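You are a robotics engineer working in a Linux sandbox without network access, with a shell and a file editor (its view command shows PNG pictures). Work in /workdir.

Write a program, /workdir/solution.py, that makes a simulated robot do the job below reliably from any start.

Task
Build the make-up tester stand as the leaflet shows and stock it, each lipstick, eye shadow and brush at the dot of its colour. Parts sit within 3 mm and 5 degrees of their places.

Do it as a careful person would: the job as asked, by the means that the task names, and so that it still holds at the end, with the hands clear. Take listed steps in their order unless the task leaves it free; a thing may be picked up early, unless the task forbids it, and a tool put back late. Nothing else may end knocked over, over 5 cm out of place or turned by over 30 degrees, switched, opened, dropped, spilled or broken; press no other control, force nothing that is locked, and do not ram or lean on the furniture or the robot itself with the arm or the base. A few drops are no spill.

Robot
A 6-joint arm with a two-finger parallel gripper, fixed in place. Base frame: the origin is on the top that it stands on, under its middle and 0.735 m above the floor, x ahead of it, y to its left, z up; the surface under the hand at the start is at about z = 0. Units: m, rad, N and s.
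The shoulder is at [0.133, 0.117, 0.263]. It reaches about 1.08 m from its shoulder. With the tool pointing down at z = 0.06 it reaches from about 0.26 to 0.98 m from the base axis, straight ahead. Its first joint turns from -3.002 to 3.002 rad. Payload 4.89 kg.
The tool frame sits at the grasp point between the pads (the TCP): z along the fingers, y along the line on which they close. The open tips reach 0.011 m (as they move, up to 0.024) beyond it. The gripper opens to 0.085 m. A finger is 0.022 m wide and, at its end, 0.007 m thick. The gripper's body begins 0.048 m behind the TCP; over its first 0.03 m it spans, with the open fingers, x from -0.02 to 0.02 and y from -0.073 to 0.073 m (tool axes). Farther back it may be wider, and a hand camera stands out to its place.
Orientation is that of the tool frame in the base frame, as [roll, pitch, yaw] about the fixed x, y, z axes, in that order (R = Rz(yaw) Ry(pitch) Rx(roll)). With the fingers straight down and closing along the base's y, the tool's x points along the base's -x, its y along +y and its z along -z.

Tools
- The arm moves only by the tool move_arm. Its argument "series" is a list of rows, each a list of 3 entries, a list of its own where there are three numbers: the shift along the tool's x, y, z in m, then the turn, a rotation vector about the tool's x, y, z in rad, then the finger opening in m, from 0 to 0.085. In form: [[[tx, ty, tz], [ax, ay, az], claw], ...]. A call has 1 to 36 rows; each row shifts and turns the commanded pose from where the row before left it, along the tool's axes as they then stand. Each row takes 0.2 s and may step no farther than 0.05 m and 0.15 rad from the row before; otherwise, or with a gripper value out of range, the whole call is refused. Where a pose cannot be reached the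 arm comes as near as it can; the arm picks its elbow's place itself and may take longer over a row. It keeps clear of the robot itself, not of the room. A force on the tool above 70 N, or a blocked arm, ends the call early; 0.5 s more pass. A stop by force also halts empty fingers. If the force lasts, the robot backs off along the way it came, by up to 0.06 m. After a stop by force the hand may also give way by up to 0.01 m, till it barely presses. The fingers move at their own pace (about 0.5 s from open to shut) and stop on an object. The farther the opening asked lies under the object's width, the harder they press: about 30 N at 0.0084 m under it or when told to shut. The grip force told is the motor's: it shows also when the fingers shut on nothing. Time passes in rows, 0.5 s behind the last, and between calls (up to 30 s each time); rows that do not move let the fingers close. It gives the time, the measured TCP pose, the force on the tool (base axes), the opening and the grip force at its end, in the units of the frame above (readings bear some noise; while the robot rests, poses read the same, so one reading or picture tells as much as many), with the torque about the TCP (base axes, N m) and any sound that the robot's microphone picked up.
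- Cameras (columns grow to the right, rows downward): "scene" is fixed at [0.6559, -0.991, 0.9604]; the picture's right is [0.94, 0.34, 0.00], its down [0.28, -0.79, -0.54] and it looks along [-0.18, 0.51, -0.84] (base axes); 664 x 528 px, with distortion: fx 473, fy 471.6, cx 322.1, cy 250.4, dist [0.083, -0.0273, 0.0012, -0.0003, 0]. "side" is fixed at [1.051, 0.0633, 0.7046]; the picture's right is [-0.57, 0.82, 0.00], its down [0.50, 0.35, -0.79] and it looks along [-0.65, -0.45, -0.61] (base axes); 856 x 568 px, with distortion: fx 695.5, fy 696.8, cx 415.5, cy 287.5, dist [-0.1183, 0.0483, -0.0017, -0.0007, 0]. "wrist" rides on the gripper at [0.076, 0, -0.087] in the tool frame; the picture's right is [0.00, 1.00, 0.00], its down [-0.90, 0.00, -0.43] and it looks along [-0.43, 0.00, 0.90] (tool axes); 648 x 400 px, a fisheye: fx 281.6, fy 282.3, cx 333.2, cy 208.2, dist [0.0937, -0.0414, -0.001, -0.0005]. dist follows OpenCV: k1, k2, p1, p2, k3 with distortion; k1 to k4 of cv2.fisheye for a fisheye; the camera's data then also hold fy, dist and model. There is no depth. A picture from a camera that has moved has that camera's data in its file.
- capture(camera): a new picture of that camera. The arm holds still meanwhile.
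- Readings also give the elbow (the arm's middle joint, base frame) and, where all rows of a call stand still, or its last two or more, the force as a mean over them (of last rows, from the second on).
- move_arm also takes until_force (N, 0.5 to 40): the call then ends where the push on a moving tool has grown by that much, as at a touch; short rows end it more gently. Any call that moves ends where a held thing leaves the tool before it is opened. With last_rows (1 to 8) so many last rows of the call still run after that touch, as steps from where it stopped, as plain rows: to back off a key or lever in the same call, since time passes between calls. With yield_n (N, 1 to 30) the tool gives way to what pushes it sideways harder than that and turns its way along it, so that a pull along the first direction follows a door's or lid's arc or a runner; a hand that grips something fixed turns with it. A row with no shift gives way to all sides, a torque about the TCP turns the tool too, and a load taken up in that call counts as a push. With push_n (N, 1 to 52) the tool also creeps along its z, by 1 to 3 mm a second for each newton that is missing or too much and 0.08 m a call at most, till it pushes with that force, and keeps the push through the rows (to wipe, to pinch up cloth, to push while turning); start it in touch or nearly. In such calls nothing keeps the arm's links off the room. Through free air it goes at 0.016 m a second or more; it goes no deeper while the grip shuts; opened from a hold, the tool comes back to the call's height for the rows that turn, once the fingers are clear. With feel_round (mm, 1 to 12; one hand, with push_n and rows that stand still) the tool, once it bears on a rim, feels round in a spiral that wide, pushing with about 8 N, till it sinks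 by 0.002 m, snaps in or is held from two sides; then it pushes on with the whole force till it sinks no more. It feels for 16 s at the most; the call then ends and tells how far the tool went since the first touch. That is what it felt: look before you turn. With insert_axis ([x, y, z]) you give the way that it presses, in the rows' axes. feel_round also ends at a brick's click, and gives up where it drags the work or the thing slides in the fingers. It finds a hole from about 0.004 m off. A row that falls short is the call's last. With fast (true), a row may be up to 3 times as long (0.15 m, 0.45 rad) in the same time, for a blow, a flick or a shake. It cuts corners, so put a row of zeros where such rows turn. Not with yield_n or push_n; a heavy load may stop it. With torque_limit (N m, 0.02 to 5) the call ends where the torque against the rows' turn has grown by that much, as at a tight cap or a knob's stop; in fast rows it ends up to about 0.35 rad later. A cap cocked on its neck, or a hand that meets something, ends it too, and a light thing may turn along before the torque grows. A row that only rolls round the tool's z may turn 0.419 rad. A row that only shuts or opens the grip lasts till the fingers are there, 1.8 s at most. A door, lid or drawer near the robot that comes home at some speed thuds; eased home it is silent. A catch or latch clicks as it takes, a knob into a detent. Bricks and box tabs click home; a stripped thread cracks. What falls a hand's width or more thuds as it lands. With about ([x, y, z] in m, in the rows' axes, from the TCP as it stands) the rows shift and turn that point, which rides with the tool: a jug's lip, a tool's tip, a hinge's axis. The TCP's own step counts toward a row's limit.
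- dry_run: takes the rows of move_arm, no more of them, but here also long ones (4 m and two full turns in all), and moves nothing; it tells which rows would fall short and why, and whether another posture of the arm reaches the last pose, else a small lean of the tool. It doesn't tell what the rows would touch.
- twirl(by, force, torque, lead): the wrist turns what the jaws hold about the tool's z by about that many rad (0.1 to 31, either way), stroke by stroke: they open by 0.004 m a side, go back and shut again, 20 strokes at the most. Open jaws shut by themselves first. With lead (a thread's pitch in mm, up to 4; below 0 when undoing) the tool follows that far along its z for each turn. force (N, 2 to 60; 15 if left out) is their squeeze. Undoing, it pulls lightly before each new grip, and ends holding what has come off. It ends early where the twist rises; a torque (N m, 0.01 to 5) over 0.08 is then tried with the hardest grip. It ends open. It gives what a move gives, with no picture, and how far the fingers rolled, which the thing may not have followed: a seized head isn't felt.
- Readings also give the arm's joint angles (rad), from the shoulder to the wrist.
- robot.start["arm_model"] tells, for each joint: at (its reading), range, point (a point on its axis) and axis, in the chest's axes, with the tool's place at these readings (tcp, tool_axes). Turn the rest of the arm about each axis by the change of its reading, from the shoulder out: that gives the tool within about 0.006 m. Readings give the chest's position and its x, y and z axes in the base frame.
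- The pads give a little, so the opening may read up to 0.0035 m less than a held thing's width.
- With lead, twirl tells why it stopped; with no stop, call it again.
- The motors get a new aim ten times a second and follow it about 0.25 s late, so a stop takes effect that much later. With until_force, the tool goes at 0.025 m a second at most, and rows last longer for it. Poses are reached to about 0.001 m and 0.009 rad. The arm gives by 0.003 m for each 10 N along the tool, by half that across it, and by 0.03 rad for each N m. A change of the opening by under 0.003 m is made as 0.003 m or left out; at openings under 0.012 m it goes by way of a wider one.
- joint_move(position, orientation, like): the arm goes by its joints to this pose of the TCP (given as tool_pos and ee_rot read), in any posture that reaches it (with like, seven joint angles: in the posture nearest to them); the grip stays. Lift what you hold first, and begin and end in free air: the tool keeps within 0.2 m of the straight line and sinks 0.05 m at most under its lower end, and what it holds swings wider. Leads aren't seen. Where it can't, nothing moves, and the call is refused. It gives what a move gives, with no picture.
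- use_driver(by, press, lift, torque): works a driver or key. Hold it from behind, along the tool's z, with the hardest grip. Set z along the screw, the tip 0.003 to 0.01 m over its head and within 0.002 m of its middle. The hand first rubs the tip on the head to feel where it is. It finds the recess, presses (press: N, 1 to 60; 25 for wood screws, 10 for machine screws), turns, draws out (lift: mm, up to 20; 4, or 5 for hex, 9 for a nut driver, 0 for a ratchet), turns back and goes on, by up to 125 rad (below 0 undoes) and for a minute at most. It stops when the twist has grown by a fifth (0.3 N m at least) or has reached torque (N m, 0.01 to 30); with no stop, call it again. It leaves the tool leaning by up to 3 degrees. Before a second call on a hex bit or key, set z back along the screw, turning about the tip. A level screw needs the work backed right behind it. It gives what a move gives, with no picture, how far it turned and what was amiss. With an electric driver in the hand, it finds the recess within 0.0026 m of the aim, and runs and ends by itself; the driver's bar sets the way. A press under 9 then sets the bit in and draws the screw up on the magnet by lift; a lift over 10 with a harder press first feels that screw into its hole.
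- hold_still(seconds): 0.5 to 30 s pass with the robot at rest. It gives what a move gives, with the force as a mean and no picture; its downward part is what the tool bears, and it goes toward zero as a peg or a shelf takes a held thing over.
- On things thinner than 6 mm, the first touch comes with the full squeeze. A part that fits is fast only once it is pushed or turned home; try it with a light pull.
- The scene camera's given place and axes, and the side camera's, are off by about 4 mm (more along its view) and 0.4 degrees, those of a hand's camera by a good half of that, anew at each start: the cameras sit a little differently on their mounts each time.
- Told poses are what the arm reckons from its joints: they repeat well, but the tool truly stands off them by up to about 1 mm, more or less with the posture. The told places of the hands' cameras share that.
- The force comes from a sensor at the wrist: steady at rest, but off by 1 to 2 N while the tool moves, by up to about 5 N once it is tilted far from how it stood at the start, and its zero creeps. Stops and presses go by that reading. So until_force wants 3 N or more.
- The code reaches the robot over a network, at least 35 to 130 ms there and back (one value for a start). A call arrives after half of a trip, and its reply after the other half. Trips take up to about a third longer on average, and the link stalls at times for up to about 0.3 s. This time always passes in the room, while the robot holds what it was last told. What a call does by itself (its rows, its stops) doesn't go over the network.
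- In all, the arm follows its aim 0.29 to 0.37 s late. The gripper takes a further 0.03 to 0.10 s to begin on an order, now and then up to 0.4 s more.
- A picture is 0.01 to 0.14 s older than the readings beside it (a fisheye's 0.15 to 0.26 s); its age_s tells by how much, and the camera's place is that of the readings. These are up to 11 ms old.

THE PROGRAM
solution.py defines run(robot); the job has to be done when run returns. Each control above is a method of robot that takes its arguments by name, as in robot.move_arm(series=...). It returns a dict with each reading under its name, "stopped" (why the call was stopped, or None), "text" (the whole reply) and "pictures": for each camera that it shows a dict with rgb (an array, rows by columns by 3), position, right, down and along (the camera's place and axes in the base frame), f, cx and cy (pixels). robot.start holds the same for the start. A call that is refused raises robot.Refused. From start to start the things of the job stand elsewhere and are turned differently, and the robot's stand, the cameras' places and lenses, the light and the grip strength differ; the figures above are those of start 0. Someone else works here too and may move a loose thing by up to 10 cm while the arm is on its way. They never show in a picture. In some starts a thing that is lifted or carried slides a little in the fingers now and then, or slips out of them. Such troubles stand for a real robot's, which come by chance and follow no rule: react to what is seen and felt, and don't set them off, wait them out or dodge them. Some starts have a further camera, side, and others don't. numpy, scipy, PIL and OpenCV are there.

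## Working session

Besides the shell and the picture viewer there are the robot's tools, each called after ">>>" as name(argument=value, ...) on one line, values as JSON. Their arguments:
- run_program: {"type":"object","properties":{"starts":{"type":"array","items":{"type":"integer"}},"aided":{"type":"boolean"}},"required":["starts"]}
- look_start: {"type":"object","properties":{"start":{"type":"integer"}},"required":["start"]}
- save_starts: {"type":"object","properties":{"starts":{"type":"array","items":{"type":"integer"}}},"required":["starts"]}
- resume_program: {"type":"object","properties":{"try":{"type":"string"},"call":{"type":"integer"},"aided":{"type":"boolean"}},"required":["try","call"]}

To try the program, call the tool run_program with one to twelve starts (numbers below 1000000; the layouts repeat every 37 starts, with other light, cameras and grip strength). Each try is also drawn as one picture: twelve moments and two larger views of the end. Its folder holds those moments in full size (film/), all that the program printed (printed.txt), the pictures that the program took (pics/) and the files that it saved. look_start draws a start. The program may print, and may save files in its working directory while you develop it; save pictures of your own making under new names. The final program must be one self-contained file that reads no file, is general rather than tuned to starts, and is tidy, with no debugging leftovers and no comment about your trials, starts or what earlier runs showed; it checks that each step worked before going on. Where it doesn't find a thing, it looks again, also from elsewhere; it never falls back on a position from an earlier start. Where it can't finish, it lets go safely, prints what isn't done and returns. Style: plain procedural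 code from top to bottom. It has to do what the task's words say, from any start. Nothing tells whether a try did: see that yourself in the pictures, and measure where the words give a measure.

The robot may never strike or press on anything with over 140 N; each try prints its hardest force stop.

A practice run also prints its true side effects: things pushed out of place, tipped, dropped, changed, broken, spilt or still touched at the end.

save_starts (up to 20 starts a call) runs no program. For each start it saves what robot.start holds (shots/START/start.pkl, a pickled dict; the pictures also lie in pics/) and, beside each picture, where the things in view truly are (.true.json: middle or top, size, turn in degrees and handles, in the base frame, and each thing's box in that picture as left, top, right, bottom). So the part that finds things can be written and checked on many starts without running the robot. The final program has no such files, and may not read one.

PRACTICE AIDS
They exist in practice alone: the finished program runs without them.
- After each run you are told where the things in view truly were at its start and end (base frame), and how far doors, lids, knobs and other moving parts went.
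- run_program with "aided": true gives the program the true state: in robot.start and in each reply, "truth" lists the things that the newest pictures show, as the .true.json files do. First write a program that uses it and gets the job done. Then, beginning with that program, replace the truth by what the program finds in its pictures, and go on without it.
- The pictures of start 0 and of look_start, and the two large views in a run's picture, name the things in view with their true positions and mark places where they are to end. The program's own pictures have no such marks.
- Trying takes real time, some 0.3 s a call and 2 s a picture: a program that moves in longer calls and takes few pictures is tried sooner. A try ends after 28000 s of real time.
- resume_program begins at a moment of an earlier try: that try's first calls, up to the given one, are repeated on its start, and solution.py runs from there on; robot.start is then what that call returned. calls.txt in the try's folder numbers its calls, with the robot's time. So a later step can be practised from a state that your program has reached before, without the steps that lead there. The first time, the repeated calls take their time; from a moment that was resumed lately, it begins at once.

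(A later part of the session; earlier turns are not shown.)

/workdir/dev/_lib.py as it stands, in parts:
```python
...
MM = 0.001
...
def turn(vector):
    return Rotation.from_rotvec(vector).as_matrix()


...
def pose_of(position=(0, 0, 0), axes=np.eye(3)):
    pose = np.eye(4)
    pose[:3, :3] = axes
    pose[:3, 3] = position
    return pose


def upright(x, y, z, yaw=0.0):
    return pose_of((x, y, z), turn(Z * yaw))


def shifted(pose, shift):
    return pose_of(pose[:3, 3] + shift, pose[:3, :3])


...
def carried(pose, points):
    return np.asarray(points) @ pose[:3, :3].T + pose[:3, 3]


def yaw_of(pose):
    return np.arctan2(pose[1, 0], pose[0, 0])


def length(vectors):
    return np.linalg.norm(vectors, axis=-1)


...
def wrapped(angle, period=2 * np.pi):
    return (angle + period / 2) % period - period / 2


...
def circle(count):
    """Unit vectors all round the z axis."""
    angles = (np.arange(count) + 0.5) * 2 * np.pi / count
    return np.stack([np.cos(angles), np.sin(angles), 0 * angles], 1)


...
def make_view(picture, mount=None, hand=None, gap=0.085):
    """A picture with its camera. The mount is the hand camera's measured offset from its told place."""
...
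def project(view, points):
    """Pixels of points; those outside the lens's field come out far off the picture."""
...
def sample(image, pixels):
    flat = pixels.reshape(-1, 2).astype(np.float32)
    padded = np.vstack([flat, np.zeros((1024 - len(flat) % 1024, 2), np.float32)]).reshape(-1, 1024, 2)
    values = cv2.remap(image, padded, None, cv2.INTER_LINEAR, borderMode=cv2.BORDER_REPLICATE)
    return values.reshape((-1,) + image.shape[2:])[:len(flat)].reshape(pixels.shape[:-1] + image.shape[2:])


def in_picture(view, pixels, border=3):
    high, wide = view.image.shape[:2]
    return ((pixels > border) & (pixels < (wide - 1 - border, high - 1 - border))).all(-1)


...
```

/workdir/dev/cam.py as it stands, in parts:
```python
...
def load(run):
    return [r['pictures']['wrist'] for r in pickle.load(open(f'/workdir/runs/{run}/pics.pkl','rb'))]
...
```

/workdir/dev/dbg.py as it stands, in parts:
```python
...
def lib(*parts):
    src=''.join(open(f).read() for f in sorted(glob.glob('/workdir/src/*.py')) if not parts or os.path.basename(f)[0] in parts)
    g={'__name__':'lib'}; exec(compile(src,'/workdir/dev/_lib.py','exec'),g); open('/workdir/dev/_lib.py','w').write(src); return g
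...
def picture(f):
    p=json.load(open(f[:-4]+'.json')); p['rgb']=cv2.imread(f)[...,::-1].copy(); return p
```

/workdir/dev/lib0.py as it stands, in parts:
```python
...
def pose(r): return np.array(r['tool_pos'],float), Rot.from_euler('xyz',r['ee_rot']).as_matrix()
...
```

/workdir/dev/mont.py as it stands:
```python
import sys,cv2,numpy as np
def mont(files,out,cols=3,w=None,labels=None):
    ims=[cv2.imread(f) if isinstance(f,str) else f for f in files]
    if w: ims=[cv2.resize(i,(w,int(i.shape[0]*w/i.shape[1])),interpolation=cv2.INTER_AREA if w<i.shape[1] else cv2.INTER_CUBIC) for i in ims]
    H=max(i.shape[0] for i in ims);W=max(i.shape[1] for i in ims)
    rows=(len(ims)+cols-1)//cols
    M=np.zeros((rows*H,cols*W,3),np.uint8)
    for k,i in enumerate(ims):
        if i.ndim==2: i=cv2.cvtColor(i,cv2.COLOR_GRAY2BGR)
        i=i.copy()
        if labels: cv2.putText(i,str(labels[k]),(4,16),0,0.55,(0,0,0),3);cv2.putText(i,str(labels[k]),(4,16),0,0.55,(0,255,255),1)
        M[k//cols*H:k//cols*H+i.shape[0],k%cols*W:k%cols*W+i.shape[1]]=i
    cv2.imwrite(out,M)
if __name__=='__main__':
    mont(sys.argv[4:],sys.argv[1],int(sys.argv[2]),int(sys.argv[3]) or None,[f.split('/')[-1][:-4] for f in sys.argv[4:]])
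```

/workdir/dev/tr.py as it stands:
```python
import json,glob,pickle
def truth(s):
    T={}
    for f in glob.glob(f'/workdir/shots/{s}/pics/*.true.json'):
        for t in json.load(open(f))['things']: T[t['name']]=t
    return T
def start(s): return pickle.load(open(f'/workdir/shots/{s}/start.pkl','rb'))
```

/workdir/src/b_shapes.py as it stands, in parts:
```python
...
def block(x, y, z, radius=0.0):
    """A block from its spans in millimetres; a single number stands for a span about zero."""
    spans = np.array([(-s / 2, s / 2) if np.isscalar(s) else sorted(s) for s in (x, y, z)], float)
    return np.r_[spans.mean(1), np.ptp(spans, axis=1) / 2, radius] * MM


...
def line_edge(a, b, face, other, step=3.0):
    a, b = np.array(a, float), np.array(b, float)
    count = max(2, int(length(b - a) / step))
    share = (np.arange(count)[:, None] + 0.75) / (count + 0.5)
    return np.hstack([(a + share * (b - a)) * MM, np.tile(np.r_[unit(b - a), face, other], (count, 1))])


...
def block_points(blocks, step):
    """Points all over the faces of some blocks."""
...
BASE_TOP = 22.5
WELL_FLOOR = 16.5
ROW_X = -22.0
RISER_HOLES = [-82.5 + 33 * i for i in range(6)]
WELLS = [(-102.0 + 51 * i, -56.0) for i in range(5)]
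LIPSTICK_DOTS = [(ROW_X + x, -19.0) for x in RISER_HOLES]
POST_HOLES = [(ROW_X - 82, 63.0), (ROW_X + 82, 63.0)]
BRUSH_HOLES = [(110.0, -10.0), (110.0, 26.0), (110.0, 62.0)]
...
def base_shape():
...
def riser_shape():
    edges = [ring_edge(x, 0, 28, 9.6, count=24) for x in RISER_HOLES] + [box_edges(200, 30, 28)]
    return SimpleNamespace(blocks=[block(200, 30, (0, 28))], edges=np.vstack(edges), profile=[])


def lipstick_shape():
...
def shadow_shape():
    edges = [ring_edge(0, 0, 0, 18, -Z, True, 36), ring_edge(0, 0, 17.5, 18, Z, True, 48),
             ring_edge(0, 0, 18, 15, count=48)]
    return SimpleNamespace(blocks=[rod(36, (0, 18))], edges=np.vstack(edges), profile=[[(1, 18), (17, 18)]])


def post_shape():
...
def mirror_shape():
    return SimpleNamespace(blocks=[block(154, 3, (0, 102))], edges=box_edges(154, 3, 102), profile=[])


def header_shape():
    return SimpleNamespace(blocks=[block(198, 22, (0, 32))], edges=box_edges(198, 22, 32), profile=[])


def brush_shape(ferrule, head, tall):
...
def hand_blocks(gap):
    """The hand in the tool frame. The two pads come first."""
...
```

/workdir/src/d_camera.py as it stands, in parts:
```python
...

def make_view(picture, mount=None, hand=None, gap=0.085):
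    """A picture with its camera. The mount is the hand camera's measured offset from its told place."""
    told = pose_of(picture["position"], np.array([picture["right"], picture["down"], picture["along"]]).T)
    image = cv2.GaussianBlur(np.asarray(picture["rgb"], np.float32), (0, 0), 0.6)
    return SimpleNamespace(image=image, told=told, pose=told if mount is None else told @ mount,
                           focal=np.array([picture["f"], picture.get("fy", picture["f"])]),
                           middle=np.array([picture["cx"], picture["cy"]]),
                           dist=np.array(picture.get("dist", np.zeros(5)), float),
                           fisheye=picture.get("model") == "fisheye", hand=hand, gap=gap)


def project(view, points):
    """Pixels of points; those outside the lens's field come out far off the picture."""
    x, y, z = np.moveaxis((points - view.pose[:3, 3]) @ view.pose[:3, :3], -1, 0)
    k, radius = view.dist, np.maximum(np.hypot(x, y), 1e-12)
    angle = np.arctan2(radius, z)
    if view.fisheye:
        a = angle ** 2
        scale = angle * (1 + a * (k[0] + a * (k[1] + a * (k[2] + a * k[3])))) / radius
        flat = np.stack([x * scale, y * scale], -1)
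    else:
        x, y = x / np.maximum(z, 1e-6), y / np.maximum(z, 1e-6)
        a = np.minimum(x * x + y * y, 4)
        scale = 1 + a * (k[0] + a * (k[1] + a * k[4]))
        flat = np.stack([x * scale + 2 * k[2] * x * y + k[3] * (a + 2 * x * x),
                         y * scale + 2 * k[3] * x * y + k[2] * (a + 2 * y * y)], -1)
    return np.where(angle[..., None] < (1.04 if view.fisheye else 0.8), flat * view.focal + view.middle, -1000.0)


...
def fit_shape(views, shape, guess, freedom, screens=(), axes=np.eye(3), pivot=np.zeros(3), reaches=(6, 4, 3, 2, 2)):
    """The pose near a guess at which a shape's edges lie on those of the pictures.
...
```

View /workdir/v/a.png

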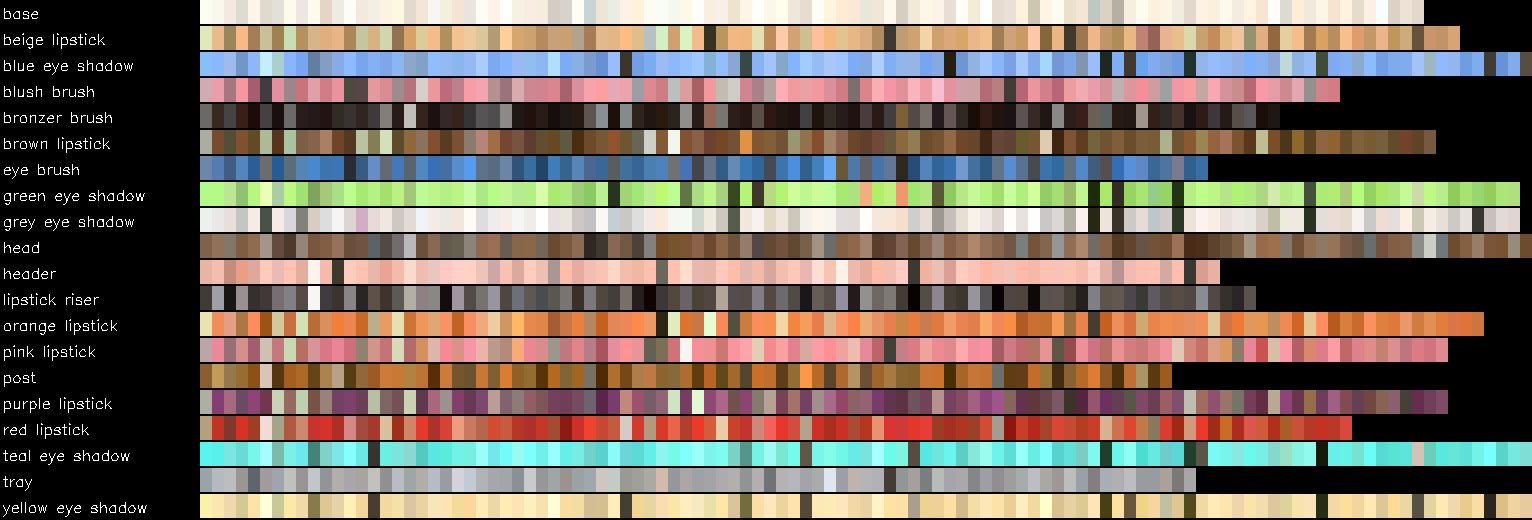

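```bash
cd /workdir; cat > dev/plate.py <<'EOF'
from dbg import *
L=lib('a','b','d','e'); globals().update({k:v for k,v in L.items() if not k.startswith('__')})
ims=[];lab=[]
for s,c in ((0,'scene'),(1,'scene'),(4,'side'),(5,'scene'),(15,'side'),(33,'scene'),(33,'side'),(36,'scene'),(21,'scene'),(13,'scene'),(10,'side'),(24,'side')):
    v=make_view(start(s)['pictures'][c])
    x,y=np.meshgrid(np.arange(-0.3,0.35,0.0014),np.arange(0.3,-0.3,-0.0014))
    P=np.stack([x,y,0*x+0.1],-1); px=project(v,P); im=(np.clip(sample(v.image,px)/255,0,1)**0.6*255*in_picture(v,px)[...,None]).astype(np.uint8)[...,::-1].copy()
    for k in np.arange(-0.3,0.31,0.1):
        cv2.line(im,(int((k+0.3)/0.0014),0),(int((k+0.3)/0.0014),500),(0,255,255) if abs(k)<1e-6 else (0,160,0),1); cv2.line(im,(0,int((0.3-k)/0.0014)),(500,int((0.3-k)/0.0014)),(0,255,255) if abs(k)<1e-6 else (0,160,0),1)
    ims.append(im); lab.append(f'{s} {c} {np.round(v.pose[:3,3],1)}')
mont(ims,'/workdir/v/a.png',4,None,lab)
EOF
python3 dev/plate.py; python3 -c "
import sys; sys.path.insert(0,'dev')
from tr import *
import numpy as np
for s in range(0,37,3): st=start(s); print(s,st['tool_pos'],st['ee_rot'],st['joint angles'])
print(start(0).keys()); print(start(0)['text'][:1500])"
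```

```text
0 [0.4713, -0.1, 0.2762] [3.141, 0.0, -3.142] [-0.562, -0.126, 0.0, 2.136, 2.009, 1.571, -0.562]
3 [0.5603, 0.2809, 0.3143] [-3.142, 0.002, 3.142] [0.276, 0.202, 0.0, 1.688, 1.892, 1.571, 0.278]
6 [0.759, 0.1926, 0.1555] [3.14, 0.001, -3.142] [0.082, 0.691, 0.0, 1.393, 2.086, 1.569, 0.082]
9 [0.7602, 0.1783, 0.1544] [-3.141, 0.0, -3.141] [0.063, 0.688, 0.0, 1.403, 2.091, 1.571, 0.063]
12 [0.4276, -0.2869, 0.2432] [-3.141, 0.0, 3.142] [-0.955, 0.026, 0.0, 2.087, 2.115, 1.571, -0.955]
15 [0.558, -0.1359, 0.2603] [3.142, 0.0, 3.142] [-0.529, 0.122, 0.0, 1.932, 2.054, 1.571, -0.529]
18 [0.3303, 0.2817, 0.3166] [-3.141, 0.0, 3.141] [0.456, -0.257, 0.0, 2.128, 1.869, 1.571, 0.456]
21 [0.6117, 0.2406, 0.3533] [-3.142, 0.0, 3.141] [0.187, 0.244, 0.0, 1.532, 1.777, 1.571, 0.187]
24 [0.7601, 0.1829, 0.1555] [3.14, 0.002, -3.142] [0.068, 0.688, 0.0, 1.401, 2.091, 1.569, 0.07]
27 [0.4911, 0.3781, 0.2944] [-3.142, -0.002, 3.141] [0.483, 0.218, 0.0, 1.721, 1.937, 1.571, 0.483]
30 [0.7593, 0.1887, 0.1551] [3.14, 0.002, 3.142] [0.077, 0.689, 0.0, 1.398, 2.089, 1.569, 0.077]
33 [0.4943, 0.3177, 0.2736] [3.141, -0.001, -3.14] [0.379, 0.157, 0.0, 1.854, 2.011, 1.569, 0.379]
36 [0.5342, 0.4433, 0.3526] [3.141, 0.0, 3.141] [0.545, 0.358, 0.0, 1.382, 1.74, 1.571, 0.545]
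dict_keys(['stopped', 'text', 't', 'tool_pos', 'ee_rot', 'wrist_force', 'ft_torque', 'finger_gap', 'grasp_force', 'joint angles', 'elbow', 'chest position', 'chest axes', 'pictures', 'arm_model'])
t: 0.0
tool_pos: [0.4713, -0.1, 0.2762]
ee_rot: [3.141, 0.0, -3.142]
wrist_force: [0.0, 0.0, 0.0]
ft_torque: [0.0, 0.0, 0.0]
finger_gap: 0.0852
grasp_force: 0.1
joint angles: [-0.562, -0.126, 0.0, 2.136, 2.009, 1.571, -0.562]
elbow: [0.018, 0.0341, 0.6849]
chest position: [0.0002, 0.0, 0.263]
chest axes: [[1.0, 0.0, 0.0], [0.0, 1.0, 0.0], [0.0, 0.0, 1.0]]
```

View /workdir/v/a.png

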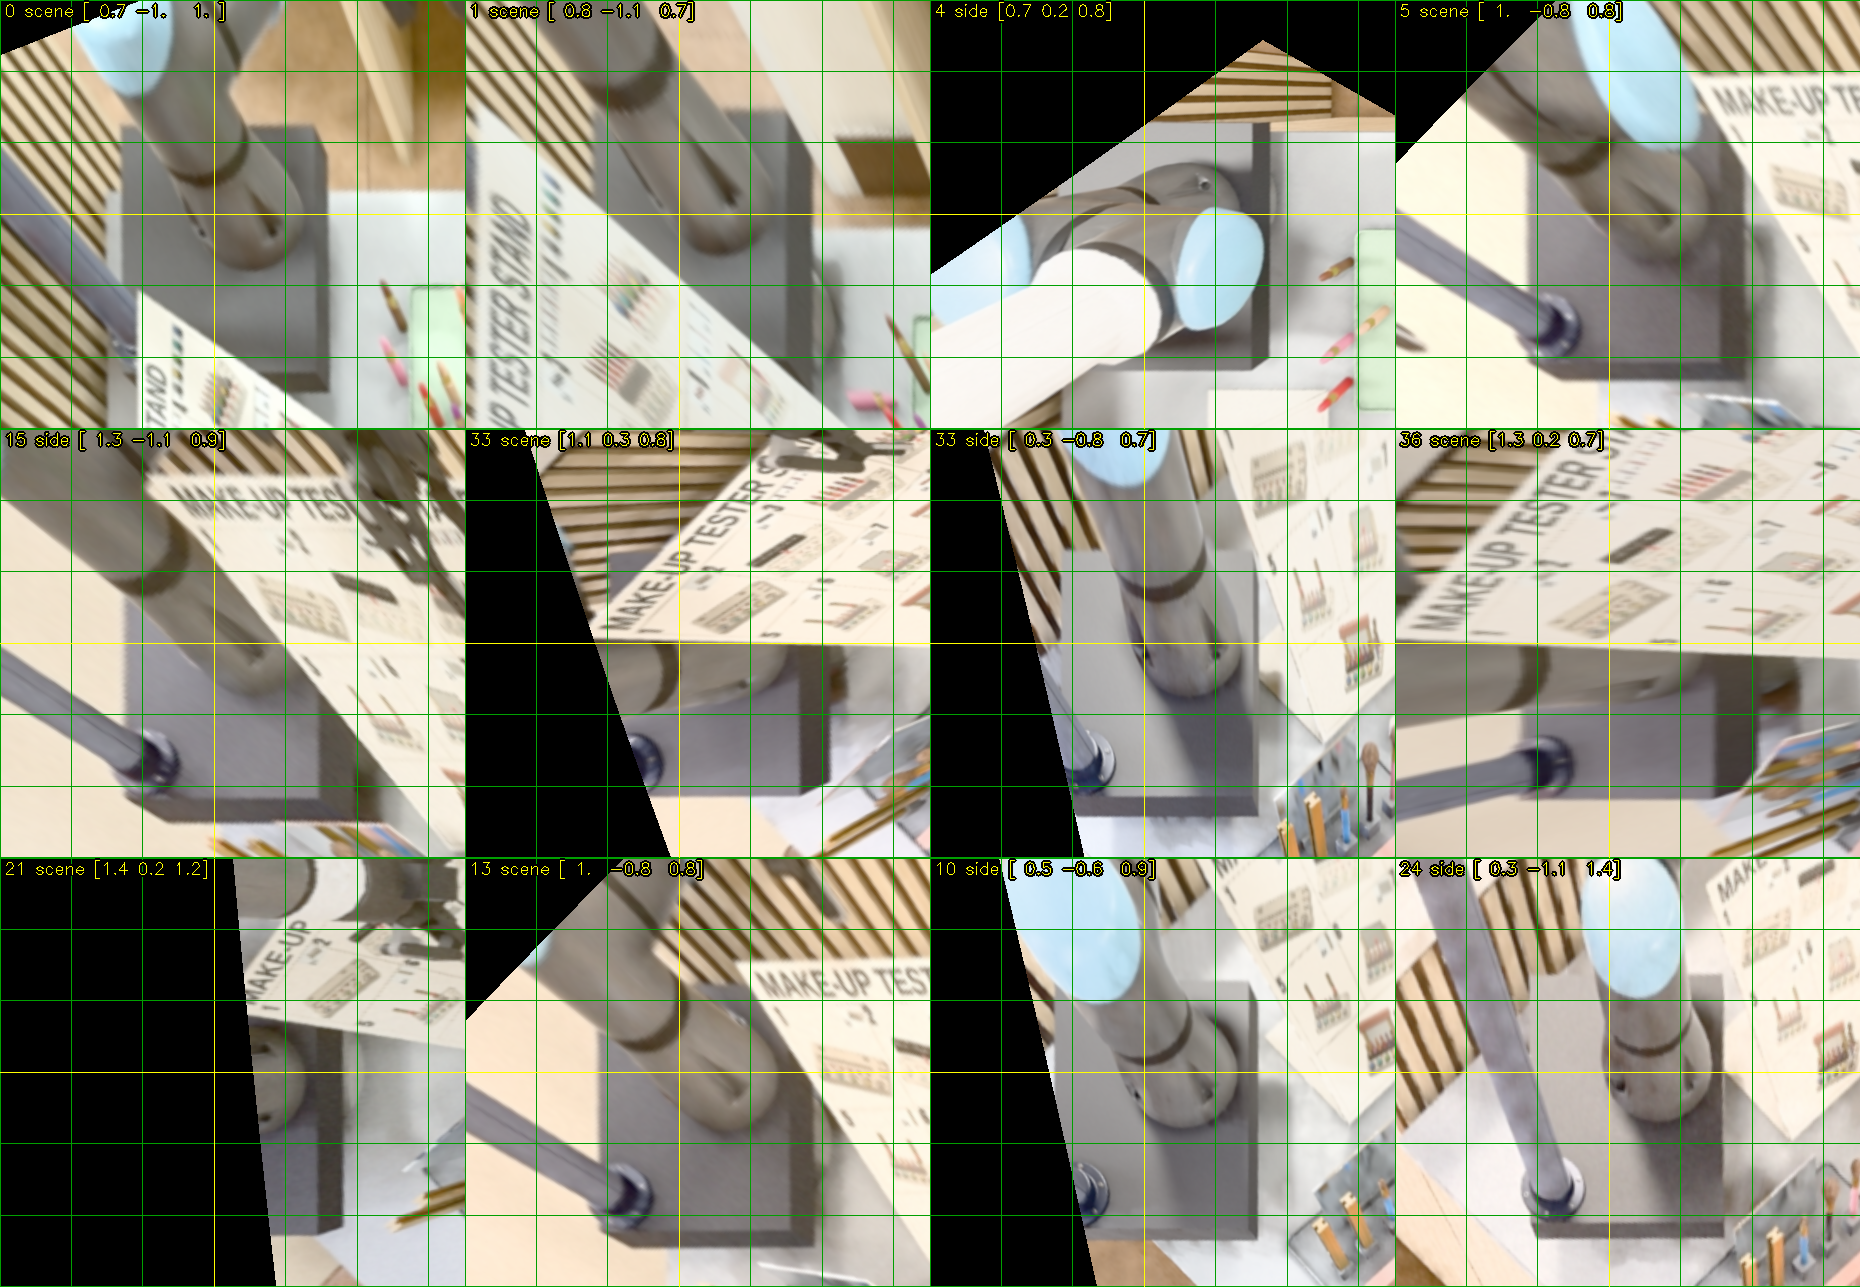

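```bash
cd /workdir; cat >> src/b_shapes.py <<'EOF'


# The leaflet's frame lies in its sheet: x along the lower edge, z up the sheet, y to its back.
LEAFLET_LEAN = pose_of(axes=turn(-X * np.radians(30)))


def leaflet_shape():
    def frame(x0, x1, z0, z1):
        corners = [(x0, 0, z0), (x1, 0, z0), (x1, 0, z1), (x0, 0, z1)]
        return [line_edge(a, b, -Y, -Y, 6.0) for a, b in zip(corners, corners[1:] + corners[:1])]

    edges = frame(-210, 210, 3, 303) + frame(45, 159, 14, 80) + frame(51, 134, 67, 77) + frame(51, 134, 45, 58)
    return SimpleNamespace(blocks=[block(420, (0, 3), (0, 304))], edges=np.vstack(edges), profile=[])
EOF
cat > src/c_things.py <<'EOF'


# ------------------------------------------------------------------ the things of the job

LIPSTICK_COLOURS = {"beige": (218, 175, 128), "pink": (224, 138, 142), "orange": (228, 134, 78),
                    "red": (200, 58, 44), "purple": (130, 72, 106), "brown": (122, 84, 52)}
SHADOW_COLOURS = {"blue": (136, 176, 238), "teal": (110, 232, 228), "green": (178, 232, 126),
                  "yellow": (244, 220, 168), "grey": (232, 226, 222)}
BRUSH_COLOURS = {"eye": (72, 114, 165), "blush": (222, 148, 160), "bronzer": (40, 30, 26)}
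BRUSH_SIZES = {"eye": (9.5, 11, 115), "blush": (11.5, 18, 125), "bronzer": (13, 25, 134)}
BLACK, GOLD, HAIR, SALMON, PAPER = (45, 42, 38), (165, 112, 48), (130, 97, 72), (240, 182, 168), (240, 234, 218)
WRONG_WAY_UP = turn(X * np.pi)


def spots(colour, width, points):
    """Points of a thing that show a colour, in patches of about this width."""
    return SimpleNamespace(colour=colour, width=width * MM, points=np.array(points, float).reshape(-1, 3) * MM)


def on_axis(*heights):
    return [(0, 0, z) for z in heights]


def resting(shape, axes):
    """The pose in which a shape lies on the ground at the origin when it is turned like this."""
    return pose_of((0, 0, -(block_points(shape.blocks, 0.01) @ axes.T)[:, 2].min()), axes)


def make_thing(name, kind, shape, looks, period, falls=(), seat=None):
    """The period is the turn about its z axis that leaves the thing the same; 0 for a round thing."""
    return SimpleNamespace(name=name, kind=kind, shape=shape, looks=looks, period=period, seat=seat,
                           rests=[np.eye(4)] + [resting(shape, axes) for axes in falls],
                           points=block_points(shape.blocks, 0.007), pose=None, placed=False)


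def make_leaflet():
    discs = [(80, 115, 175), (60, 155, 140), (110, 155, 60), (222, 182, 62)]
    looks = [spots(c, 15, (59 + 21.5 * i, 0, 24)) for i, c in enumerate(discs)]
    looks += [spots((218, 145, 112), 12, [(x, 0, 72) for x in (58, 80, 105, 128)]),
              spots((85, 70, 55), 14, [(-70, 0, 237), (-40, 0, 231), (55, 0, 51), (130, 0, 51)]),
              spots((125, 122, 112), 25, [(x, 0, 286) for x in range(-185, 135, 40)]),
              spots(PAPER, 200, [(x, 0, z) for x in (-180, -20, 20, 185) for z in (25, 70)]
                    + [(x, 0, 300) for x in (-190, -100, 0, 100, 190)])]
    leaflet = make_thing("leaflet", "leaflet", leaflet_shape(), looks, 2 * np.pi)
    leaflet.rests = [LEAFLET_LEAN]
    return leaflet


def make_base():
    wells = [(135, 175, 235), (110, 228, 222), (178, 225, 125), (244, 215, 150)]
    dots = [(240, 205, 175), (246, 175, 185), (248, 165, 120), (240, 115, 110), (180, 115, 175), (175, 130, 105)]
    looks = [spots(c, 15, (*at, WELL_FLOOR)) for c, at in zip(wells, WELLS)]
    looks += [spots(c, 12, (*at, BASE_TOP)) for c, at in zip(dots, LIPSTICK_DOTS)]
    looks += [spots((125, 118, 105), 14, [(*at, BASE_TOP) for at in POST_HOLES + BRUSH_HOLES]),
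              spots(PAPER, 200, [(x, y, BASE_TOP) for x in (-128, 90) for y in (-30, 40, 74)])]
    return make_thing("base", "base", base_shape(), looks, 2 * np.pi)


def make_parts():
    """The parts in the leaflet's order, each with its seat in the base's frame."""
    def seat(at, height):
        return upright(at[0] * MM, at[1] * MM, height * MM)

    def bar(colour, width, height):
        return [spots(colour, width, [(0, 0, height / 2)] + [(x, y * width, z * height) for x in (-92, -60, -25, 25, 60, 92)
                                                             for y, z in ((-0.3, 0.3), (0.3, 0.3), (0, 0.8))])]

    side, face = turn(Y * np.pi / 2), turn(X * np.pi / 2)
    parts = [make_thing("riser", "riser", riser_shape(), bar(BLACK, 30, 28), np.pi, [face, WRONG_WAY_UP],
                        seat((ROW_X, 8), 16.5))]
    for (name, colour), x in zip(LIPSTICK_COLOURS.items(), RISER_HOLES):
        looks = [spots(colour, 17, on_axis(20, 5, 12, 28, 35, 57, 62, 68))]
        parts.append(make_thing(name + " lipstick", "lipstick", lipstick_shape(), looks, 0, [side],
                                seat((ROW_X + x, 8), 30.3)))
    for (name, colour), at in zip(SHADOW_COLOURS.items(), WELLS):
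        looks = [spots(colour, 30, np.vstack([np.zeros(3), circle(6) * 11]) + Z * 18),
                 spots(BLACK, 10, circle(10) * 16.8 + Z * 16)]
        parts.append(make_thing(name + " eye shadow", "shadow", shadow_shape(), looks, 0, seat=seat(at, WELL_FLOOR)))
    for name, at in zip(("left post", "right post"), POST_HOLES):
        looks = [spots(GOLD, 18, on_axis(80, 32, 45, 60, 95, 110, 122, 130))]
        parts.append(make_thing(name, "post", post_shape(), looks, np.pi, [side, face], seat(at, 2.5)))
    parts.append(make_thing("mirror", "mirror", mirror_shape(), [], np.pi, [face], seat((ROW_X, 63), BASE_TOP)))
    parts.append(make_thing("header", "header", header_shape(), bar(SALMON, 22, 32), np.pi, [face, WRONG_WAY_UP],
                            seat((ROW_X, 63), 124)))
    for (name, colour), at in zip(BRUSH_COLOURS.items(), BRUSH_HOLES):
        ferrule, head, tall = BRUSH_SIZES[name]
        looks = [spots(colour, 11, on_axis(55, 30, 42, 66, 76)), spots(HAIR, head, on_axis(106, tall - 7))]
        parts.append(make_thing(name + " brush", "brush", brush_shape(ferrule, head, tall), looks, 0, [side],
                                seat(at, 2.5)))
    return parts
EOF
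cat > src/f_find.py <<'EOF'


# ------------------------------------------------------------------ finding things by their colours

def tones(colours):
    """Redness, blueness and brightness on a logarithmic scale."""
    red, green, blue = np.moveaxis(np.log(np.asarray(colours, np.float32) + 25), -1, 0)
    return np.stack([red - green, blue - (red + green) / 2, (red + green + blue) / 3], -1)


def colour_match(seen, colour):
    """How well tones agree with a colour, from 0 to 1. Glare and shade make it paler or darker, seldom another hue."""
    wanted = tones(colour)
    strength = length(wanted[:2])
    way = wanted[:2] / max(strength, 1e-6)
    off = seen - wanted
    paler, other, darker = off[..., :2] @ way, off[..., :2] @ (way[1], -way[0]), off[..., 2]
    return np.exp(-0.5 * ((paler / (0.07 + 0.3 * strength)) ** 2 + (other / (0.07 + 0.1 * strength)) ** 2
                          + (darker / (0.7 - 0.12 * (wanted[2] - 1.5))) ** 2)).astype(np.float32)


def colour_map(view, look):
    """How well each pixel has a colour, less how well its wide surroundings have it too."""
    key = look.colour, look.width
    if key not in view.maps:
        match = colour_match(view.tones, look.colour)
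        size = int(5 * look.width * view.focal[0] / max(view.pose[2, 3], 0.15)) | 1
        view.maps[key] = match - cv2.blur(match, (size, size)) if look.width < 0.1 else 0.5 * match
    return view.maps[key]


def colour_score(views, looks, poses):
    """The mean colour match of a thing's spots at each of many poses."""
    total, count = 0, 0
    for look in looks:
        points = np.einsum("nij,pj->npi", poses[:, :3, :3], look.points) + poses[:, None, :3, 3]
        for view in views:
            pixels = project(view, points)
            seen = sample(view.clear, pixels)
            total, count = total + (sample(colour_map(view, look), pixels) * seen).sum(1), count + seen.sum(1)
    return total / (count + 0.15 * sum(len(look.points) for look in looks))


def laid_out(places, rest, anchor):
    """Poses of a resting thing from rows of x, y, z and yaw; x and y are those of its anchor point."""
    poses = np.tile(np.eye(4), (len(places), 1, 1))
    poses[:, :3, :3] = Rotation.from_rotvec(places[:, 3:] * Z).as_matrix()
    poses[:, :3, 3] = places[:, :3]
    return poses @ shifted(rest, -carried(rest, anchor) * (1, 1, 0))


def spread_best(scores, places, spacing, count):
    """The indices of the best scores, no two of them at nearly the same place."""
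    chosen, scores = [], scores.copy()
    while len(chosen) < count and scores.max() > 0:
        chosen.append(scores.argmax())
        scores[length(places - places[chosen[-1]]) < spacing] = 0
    return np.array(chosen, int)


def candidates(views, thing, rest, middle, radius, count=4):
    """The likeliest poses of a thing at rest near a place, with their colour scores, best first."""
    found, step = [], max(0.003, thing.looks[0].width / 5)
    line = np.arange(-radius, radius, step)
    grid = np.stack(np.meshgrid(line + middle[0], line + middle[1], [0.002], [0.0]), -1).reshape(-1, 4)
    lever = np.ptp(thing.points @ rest[:3, :3].T, axis=0)[:2].max() / 2
    period = thing.period if rest[2, 2] > 0.5 else 2 * np.pi
    yaws = np.arange(0, period, max(0.05, step / lever)) if period else np.zeros(1)
    for look in thing.looks[:4] if thing.seat is None else thing.looks[:1]:
        anchor = look.points[0]
        points, scores = grid[:, :3] + Z * carried(rest, anchor)[2], 0
        pixels = [project(view, points) for view in views]
        seen = [sample(view.clear, p) for view, p in zip(views, pixels)]
        scores = sum(sample(colour_map(v, look), p) * s for v, p, s in zip(views, pixels, seen)) / (sum(seen) + 0.3)
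        good = np.flatnonzero(scores > 0.08)
        if not len(good):
            continue
        seeds = grid[good[spread_best(scores[good], grid[good], 2 * step, 12 if thing.seat is None else 90)]]
        places = (seeds[:, None] + yaws[:, None] * (0, 0, 0, 1)).reshape(-1, 4)
        poses = laid_out(places, rest, anchor)
        for place in places[spread_best(colour_score(views, thing.looks, poses), poses[:, :3, 3], 0.015, count)]:
            steps = np.stack(np.meshgrid(*[[0, -1, 1]] * 2, [0], [0, -1, 1] if period else [0]), -1).reshape(-1, 4)
            for size in (2, 2, 1, 1, 1, 0.5, 0.5, 0.25):
                tried = place + steps * size * step / (1, 1, 1, lever)
                scores = colour_score(views, thing.looks, laid_out(tried, rest, anchor))
                place = tried[scores.argmax()]
            found.append((scores.max(), laid_out(place[None], rest, anchor)[0]))
    if not found:
        return []
    scores, poses = map(np.array, zip(*found))
    return [(scores[i], poses[i]) for i in spread_best(scores, poses[:, :3, 3], 0.012, count)]
EOF
python3 - <<'EOF'
import re
p='/workdir/src/d_camera.py'; s=open(p).read()
old=s[s.index('def make_view'):s.index('def project')]
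new='''def make_view(picture, mount=np.eye(4), hand=None, gap=0.085):
    """A picture with its camera. The mount is the hand camera's measured offset from its told place."""
    told = pose_of(picture["position"], np.array([picture["right"], picture["down"], picture["along"]]).T)
    image = cv2.GaussianBlur(np.asarray(picture["rgb"], np.float32), (0, 0), 0.6)
    view = SimpleNamespace(image=image, tones=tones(image), maps={}, told=told, pose=told @ mount, hand=hand, gap=gap,
                           focal=np.array([picture["f"], picture.get("fy", picture["f"])]),
                           middle=np.array([picture["cx"], picture["cy"]]),
                           dist=np.array(picture.get("dist", np.zeros(5)), float),
                           fisheye=picture.get("model") == "fisheye", clear=np.zeros(image.shape[:2], np.float32))
    view.clear[2:-2, 2:-2] = 1
    if hand is not None:
        cover(view, hand, hand_blocks(gap)[:-3])
    return view


def cover(view, pose, blocks):
    """Mark the pixels in which these blocks hide the table."""
    for b in blocks:
        pixels = project(view, carried(pose, block_points([b], 0.01)))
        pixels = pixels[pixels[:, 0] > -999]
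        if len(pixels) > 2:
            cv2.fillConvexPoly(view.clear, cv2.convexHull(np.int32(pixels)), 0)


'''
open(p,'w').write(s.replace(old,new))
EOF
cat > dev/t3.py <<'EOF'
from dbg import *
import time
L=lib(); globals().update({k:v for k,v in L.items() if not k.startswith('__')})
def tpose(t): return upright(t['centre'][0],t['centre'][1],t['foot_top_z'][0],np.radians(t['yaw']))
out={}
for s in range(37):
    st=start(s); T=truth(s); line=f'{s:2d} '; t0=time.time()
    for c in ('scene','side'):
        v=make_view(st['pictures'][c])
        b=make_base(); r=candidates([v],b,b.rests[0],(0.45,-0.2),0.8); tb=tpose(T['tester stand base'])
        line+=f' | base {r[0][0]:.2f}/{r[1][0]:.2f} e{length(r[0][1][:3,3]-tb[:3,3])*1000:4.0f} {np.degrees(wrapped(yaw_of(r[0][1])-yaw_of(tb))):4.0f}'
        l=make_leaflet(); r=candidates([v],l,l.rests[0],(0.45,-0.2),0.8)
        f=fit_shape([v],l.shape,r[0][1],[0.02,0.02,0.005,0.01,0.01,0.1],reaches=(8,6,4,3,2))
        line+=f' leaf {r[0][0]:.2f}/{r[1][0]:.2f} sh {f.share:.2f} {np.round(f.pose[:2,3],3)} {np.degrees(yaw_of(f.pose)):4.0f}'
        out[s,c]=f.pose,f.share
    print(line,round(time.time()-t0,1))
pickle.dump(out,open('/workdir/dev/leaf.pkl','wb'))
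EOF
python3 dev/t3.py
```

```text
 0  | base 0.47/0.15 e  10    1 leaf 0.41/0.28 sh 0.83 [ 0.192 -0.488]   90 | base 0.56/0.19 e   7    0 leaf 0.51/0.41 sh 0.64 [ 0.202 -0.476]   89 1.1
 1  | base 0.51/0.17 e   5   -1 leaf 0.43/0.28 sh 0.74 [ 0.203 -0.435]   89 | base 0.54/0.24 e   3    2 leaf 0.23/0.21 sh 0.14 [ 0.21  -0.424]  110 1.0
 2  | base 0.50/0.17 e  16   -2 leaf 0.40/0.30 sh 0.77 [ 0.203 -0.579]   88 | base 0.51/0.20 e  13    0 leaf 0.40/0.34 sh 0.64 [ 0.206 -0.577]   89 1.0
 3  | base 0.58/0.23 e  17   -1 leaf 0.38/0.25 sh 0.70 [0.455 0.163]   45 | base 0.45/0.20 e  10   -0 leaf 0.38/0.26 sh 0.71 [0.465 0.161]   45 1.1
 4  | base 0.52/0.20 e   6   -0 leaf 0.42/0.34 sh 0.68 [ 0.204 -0.514]   90 | base 0.59/0.19 e   2    0 leaf 0.45/0.33 sh 0.66 [ 0.199 -0.513]   90 1.0
 5  | base 0.55/0.18 e   9    0 leaf 0.49/0.31 sh 0.75 [ 0.529 -0.195]    1 | base 0.52/0.18 e  13    0 leaf 0.41/0.24 sh 0.79 [ 0.507 -0.193]    1 1.0
 6  | base 0.44/0.19 e   9   -3 leaf 0.43/0.19 sh 0.72 [0.395 0.123]   44 | base 0.50/0.16 e   5   -1 leaf 0.38/0.26 sh 0.68 [0.406 0.118]   44 1.0
 7  | base 0.55/0.22 e  10    1 leaf 0.49/0.31 sh 0.69 [ 0.198 -0.465]   89 | base 0.46/0.18 e   3    1 leaf 0.25/0.23 sh 0.45 [ 0.206 -0.453]   88 1.0
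 8  | base 0.56/0.18 e   5   -0 leaf 0.49/0.24 sh 0.71 [ 0.151 -0.527]   92 | base 0.55/0.17 e   6   -0 leaf 0.47/0.31 sh 0.63 [ 0.153 -0.527]   92 1.0
 9  | base 0.47/0.18 e   9   -0 leaf 0.42/0.25 sh 0.71 [0.403 0.129]   48 | base 0.47/0.19 e   7   -2 leaf 0.45/0.29 sh 0.76 [0.416 0.117]   48 1.0
10  | base 0.56/0.18 e  10    1 leaf 0.43/0.35 sh 0.73 [0.433 0.141]   45 | base 0.55/0.20 e   8    1 leaf 0.41/0.27 sh 0.66 [0.415 0.136]   45 1.0
11  | base 0.50/0.16 e   6   -2 leaf 0.47/0.34 sh 0.72 [0.488 0.197]   42 | base 0.54/0.20 e   8    0 leaf 0.40/0.25 sh 0.62 [0.477 0.196]   43 1.0
12  | base 0.54/0.26 e   5    2 leaf 0.45/0.32 sh 0.80 [ 0.195 -0.438]   92 | base 0.53/0.19 e   5   -0 leaf 0.44/0.27 sh 0.62 [ 0.2   -0.437]   92 1.0
13  | base 0.40/0.19 e   7   -1 leaf 0.38/0.29 sh 0.74 [ 0.486 -0.201]    1 | base 0.50/0.17 e   5    0 leaf 0.40/0.25 sh 0.70 [ 0.477 -0.197]    1 1.0
14  | base 0.53/0.18 e  10   -1 leaf 0.48/0.32 sh 0.81 [ 0.218 -0.456]   90 | base 0.46/0.19 e   4    0 leaf 0.44/0.30 sh 0.82 [ 0.207 -0.456]   90 1.0
15  | base 0.53/0.20 e  14    2 leaf 0.42/0.28 sh 0.62 [ 0.429 -0.205]   -1 | base 0.50/0.22 e   5    0 leaf 0.40/0.29 sh 0.72 [ 0.425 -0.205]   -0 1.0
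16  | base 0.42/0.18 e  10   -1 leaf 0.39/0.25 sh 0.75 [ 0.214 -0.462]   91 | base 0.51/0.25 e   3    0 leaf 0.45/0.32 sh 0.71 [ 0.209 -0.453]   92 1.0
17  | base 0.51/0.22 e  12   -0 leaf 0.44/0.30 sh 0.71 [0.382 0.111]   43 | base 0.35/0.22 e   7   -0 leaf 0.18/0.16 sh 0.14 [0.803 0.234] -107 1.0
18  | base 0.56/0.18 e   7    1 leaf 0.52/0.32 sh 0.76 [0.395 0.098]   45 | base 0.57/0.20 e  10    0 leaf 0.45/0.30 sh 0.74 [0.384 0.105]   45 1.0
19  | base 0.45/0.20 e   4    2 leaf 0.44/0.31 sh 0.75 [0.402 0.103]   45 | base 0.37/0.22 e   9    0 leaf 0.36/0.19 sh 0.75 [0.386 0.105]   45 1.0
20  | base 0.58/0.18 e   5    1 leaf 0.49/0.27 sh 0.77 [0.416 0.125]   47 | base 0.52/0.21 e   2   -1 leaf 0.45/0.29 sh 0.70 [0.413 0.12 ]   47 1.0
21  | base 0.46/0.17 e   5   -0 leaf 0.40/0.27 sh 0.75 [0.469 0.176]   53 | base 0.53/0.23 e   9    0 leaf 0.43/0.29 sh 0.72 [0.465 0.185]   53 1.0
22  | base 0.54/0.19 e   5    1 leaf 0.47/0.28 sh 0.77 [ 0.204 -0.456]   90 | base 0.53/0.20 e   7    1 leaf 0.34/0.29 sh 0.65 [ 0.213 -0.441]   90 1.0
23  | base 0.58/0.20 e   5   -0 leaf 0.42/0.40 sh 0.59 [ 0.204 -0.471]   92 | base 0.41/0.18 e   4   -1 leaf 0.39/0.22 sh 0.71 [ 0.204 -0.477]   91 1.0
24  | base 0.50/0.19 e   8    1 leaf 0.49/0.33 sh 0.72 [0.396 0.108]   43 | base 0.35/0.19 e  11    2 leaf 0.34/0.21 sh 0.73 [0.409 0.117]   43 1.0
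25  | base 0.54/0.26 e  14    1 leaf 0.43/0.23 sh 0.60 [ 0.186 -0.428]   85 | base 0.55/0.20 e   7   -1 leaf 0.46/0.28 sh 0.74 [ 0.195 -0.44 ]   87 1.0
26  | base 0.46/0.16 e   6   -0 leaf 0.46/0.30 sh 0.83 [ 0.201 -0.442]   90 | base 0.52/0.21 e  10    1 leaf 0.26/0.24 sh 0.55 [ 0.206 -0.435]   90 1.0
27  | base 0.51/0.19 e   2    2 leaf 0.48/0.32 sh 0.74 [0.493 0.203]   45 | base 0.52/0.20 e  15    0 leaf 0.39/0.35 sh 0.71 [0.493 0.204]   45 1.0
28  | base 0.46/0.22 e   4   -2 leaf 0.42/0.19 sh 0.71 [0.437 0.156]   50 | base 0.37/0.21 e   4   -1 leaf 0.38/0.20 sh 0.76 [0.436 0.153]   50 1.0
29  | base 0.56/0.22 e   7    1 leaf 0.48/0.30 sh 0.66 [0.476 0.18 ]   45 | base 0.56/0.20 e  10    1 leaf 0.47/0.29 sh 0.68 [0.466 0.182]   45 1.0
30  | base 0.41/0.23 e  14    1 leaf 0.44/0.25 sh 0.72 [0.396 0.102]   44 | base 0.43/0.19 e  11    1 leaf 0.39/0.27 sh 0.70 [0.396 0.106]   45 1.0
31  | base 0.59/0.19 e  27    0 leaf 0.48/0.30 sh 0.66 [ 0.199 -0.471]   88 | base 0.57/0.20 e   3    1 leaf 0.51/0.27 sh 0.69 [ 0.206 -0.484]   89 1.0
32  | base 0.41/0.17 e  10    1 leaf 0.38/0.25 sh 0.63 [ 0.202 -0.46 ]   90 | base 0.51/0.19 e   3    0 leaf 0.51/0.34 sh 0.68 [ 0.206 -0.448]   90 1.0
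33  | base 0.46/0.18 e  17    1 leaf 0.38/0.18 sh 0.70 [0.403 0.105]   45 | base 0.56/0.19 e   2    1 leaf 0.46/0.29 sh 0.74 [0.392 0.104]   45 1.0
34  | base 0.42/0.20 e  11    1 leaf 0.38/0.19 sh 0.73 [0.391 0.107]   49 | base 0.44/0.20 e   4    1 leaf 0.43/0.29 sh 0.74 [0.397 0.111]   49 1.0
35  | base 0.49/0.17 e   7   -0 leaf 0.48/0.29 sh 0.76 [ 0.203 -0.46 ]   90 | base 0.56/0.18 e   7   -0 leaf 0.43/0.24 sh 0.83 [ 0.198 -0.477]   90 1.0
36  | base 0.46/0.20 e   4    0 leaf 0.45/0.36 sh 0.75 [0.392 0.102]   48 | base 0.57/0.24 e   5    1 leaf 0.48/0.31 sh 0.65 [0.389 0.103]   48 1.0
```

```bash
cd /workdir; cat > dev/foot.py <<'EOF'
from dbg import *
L=lib(); globals().update({k:v for k,v in L.items() if not k.startswith('__')})
for j in start(0)['arm_model']['joints'] if 'joints' in start(0)['arm_model'] else [start(0)['arm_model']]: print(j)
P=pickle.load(open('/workdir/dev/leaf.pkl','rb'))
ims=[];lab=[]
for s,c in ((0,'scene'),(36,'scene'),(21,'scene'),(33,'side'),(5,'side'),(13,'side')):
    v=make_view(start(s)['pictures'][c]); p=P[s,c][0]; F=upright(p[0,3],p[1,3],0,yaw_of(p))
    x,y=np.meshgrid(np.arange(-0.5,0.7,0.002),np.arange(0.5,-0.4,-0.002))
    px=project(v,carried(F,np.stack([x,y,0*x],-1))); im=(np.clip(sample(v.image,px),0,255)*in_picture(v,px)[...,None]).astype(np.uint8)[...,::-1].copy()
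    for k in np.arange(-0.5,0.71,0.1):
        cv2.line(im,(int(round((k+0.5)/0.002)),0),(int(round((k+0.5)/0.002)),500),(0,0,255) if abs(k)<1e-6 else (0,160,0),1); cv2.line(im,(0,int(round((0.5-k)/0.002))),(600,int(round((0.5-k)/0.002))),(0,0,255) if abs(k)<1e-6 else (0,160,0),1)
    ims.append(im); lab.append(f'{s} {c}')
mont(ims,'/workdir/v/a.png',3,None,lab)
EOF
python3 dev/foot.py; grep -h -i -E "dry|short|near" runs/00[34]*/printed.txt | cut -c1-260 | head -30
```

```text
{'at': [-0.56112, -0.12636, 0.0, 2.13558, 2.0094, 1.57062, -0.5613], 'range': [[-2.96706, 2.96706], [-1.65806, 1.95477], [0.0, 0.0], [0.03491, 2.86234], [-1.15192, 4.76475], [-2.96706, 2.96706], [-3.05433, 3.05433]], 'point': [[0.06, 0.0, 0.0], [0.1334, 0.1168, 0.0], [0.1334, 0.1168, 0.0], [0.0184, 0.0344, 0.4216], [0.3188, -0.1544, 0.2552], [0.3864, -0.0469, 0.2552], [0.4711, -0.1001, 0.1552]], 'axis': [[0.0, 0.0, 1.0], [0.5322, 0.8466, 0.0], [0.0, 0.0, 0.0], [0.5322, 0.8466, 0.0], [-0.5322, -0.8466, 0.0], [-0.8466, 0.5322, -0.0002], [0.0003, 0.0001, -1.0]], 'slides': [False, False, False, False, False, False, False], 'tcp': [0.4712, -0.1001, 0.0132], 'tool_axes': [[-1.0, -0.0002, -0.0003], [-0.0002, 1.0, 0.0001], [0.0003, 0.0001, -1.0]]}
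```

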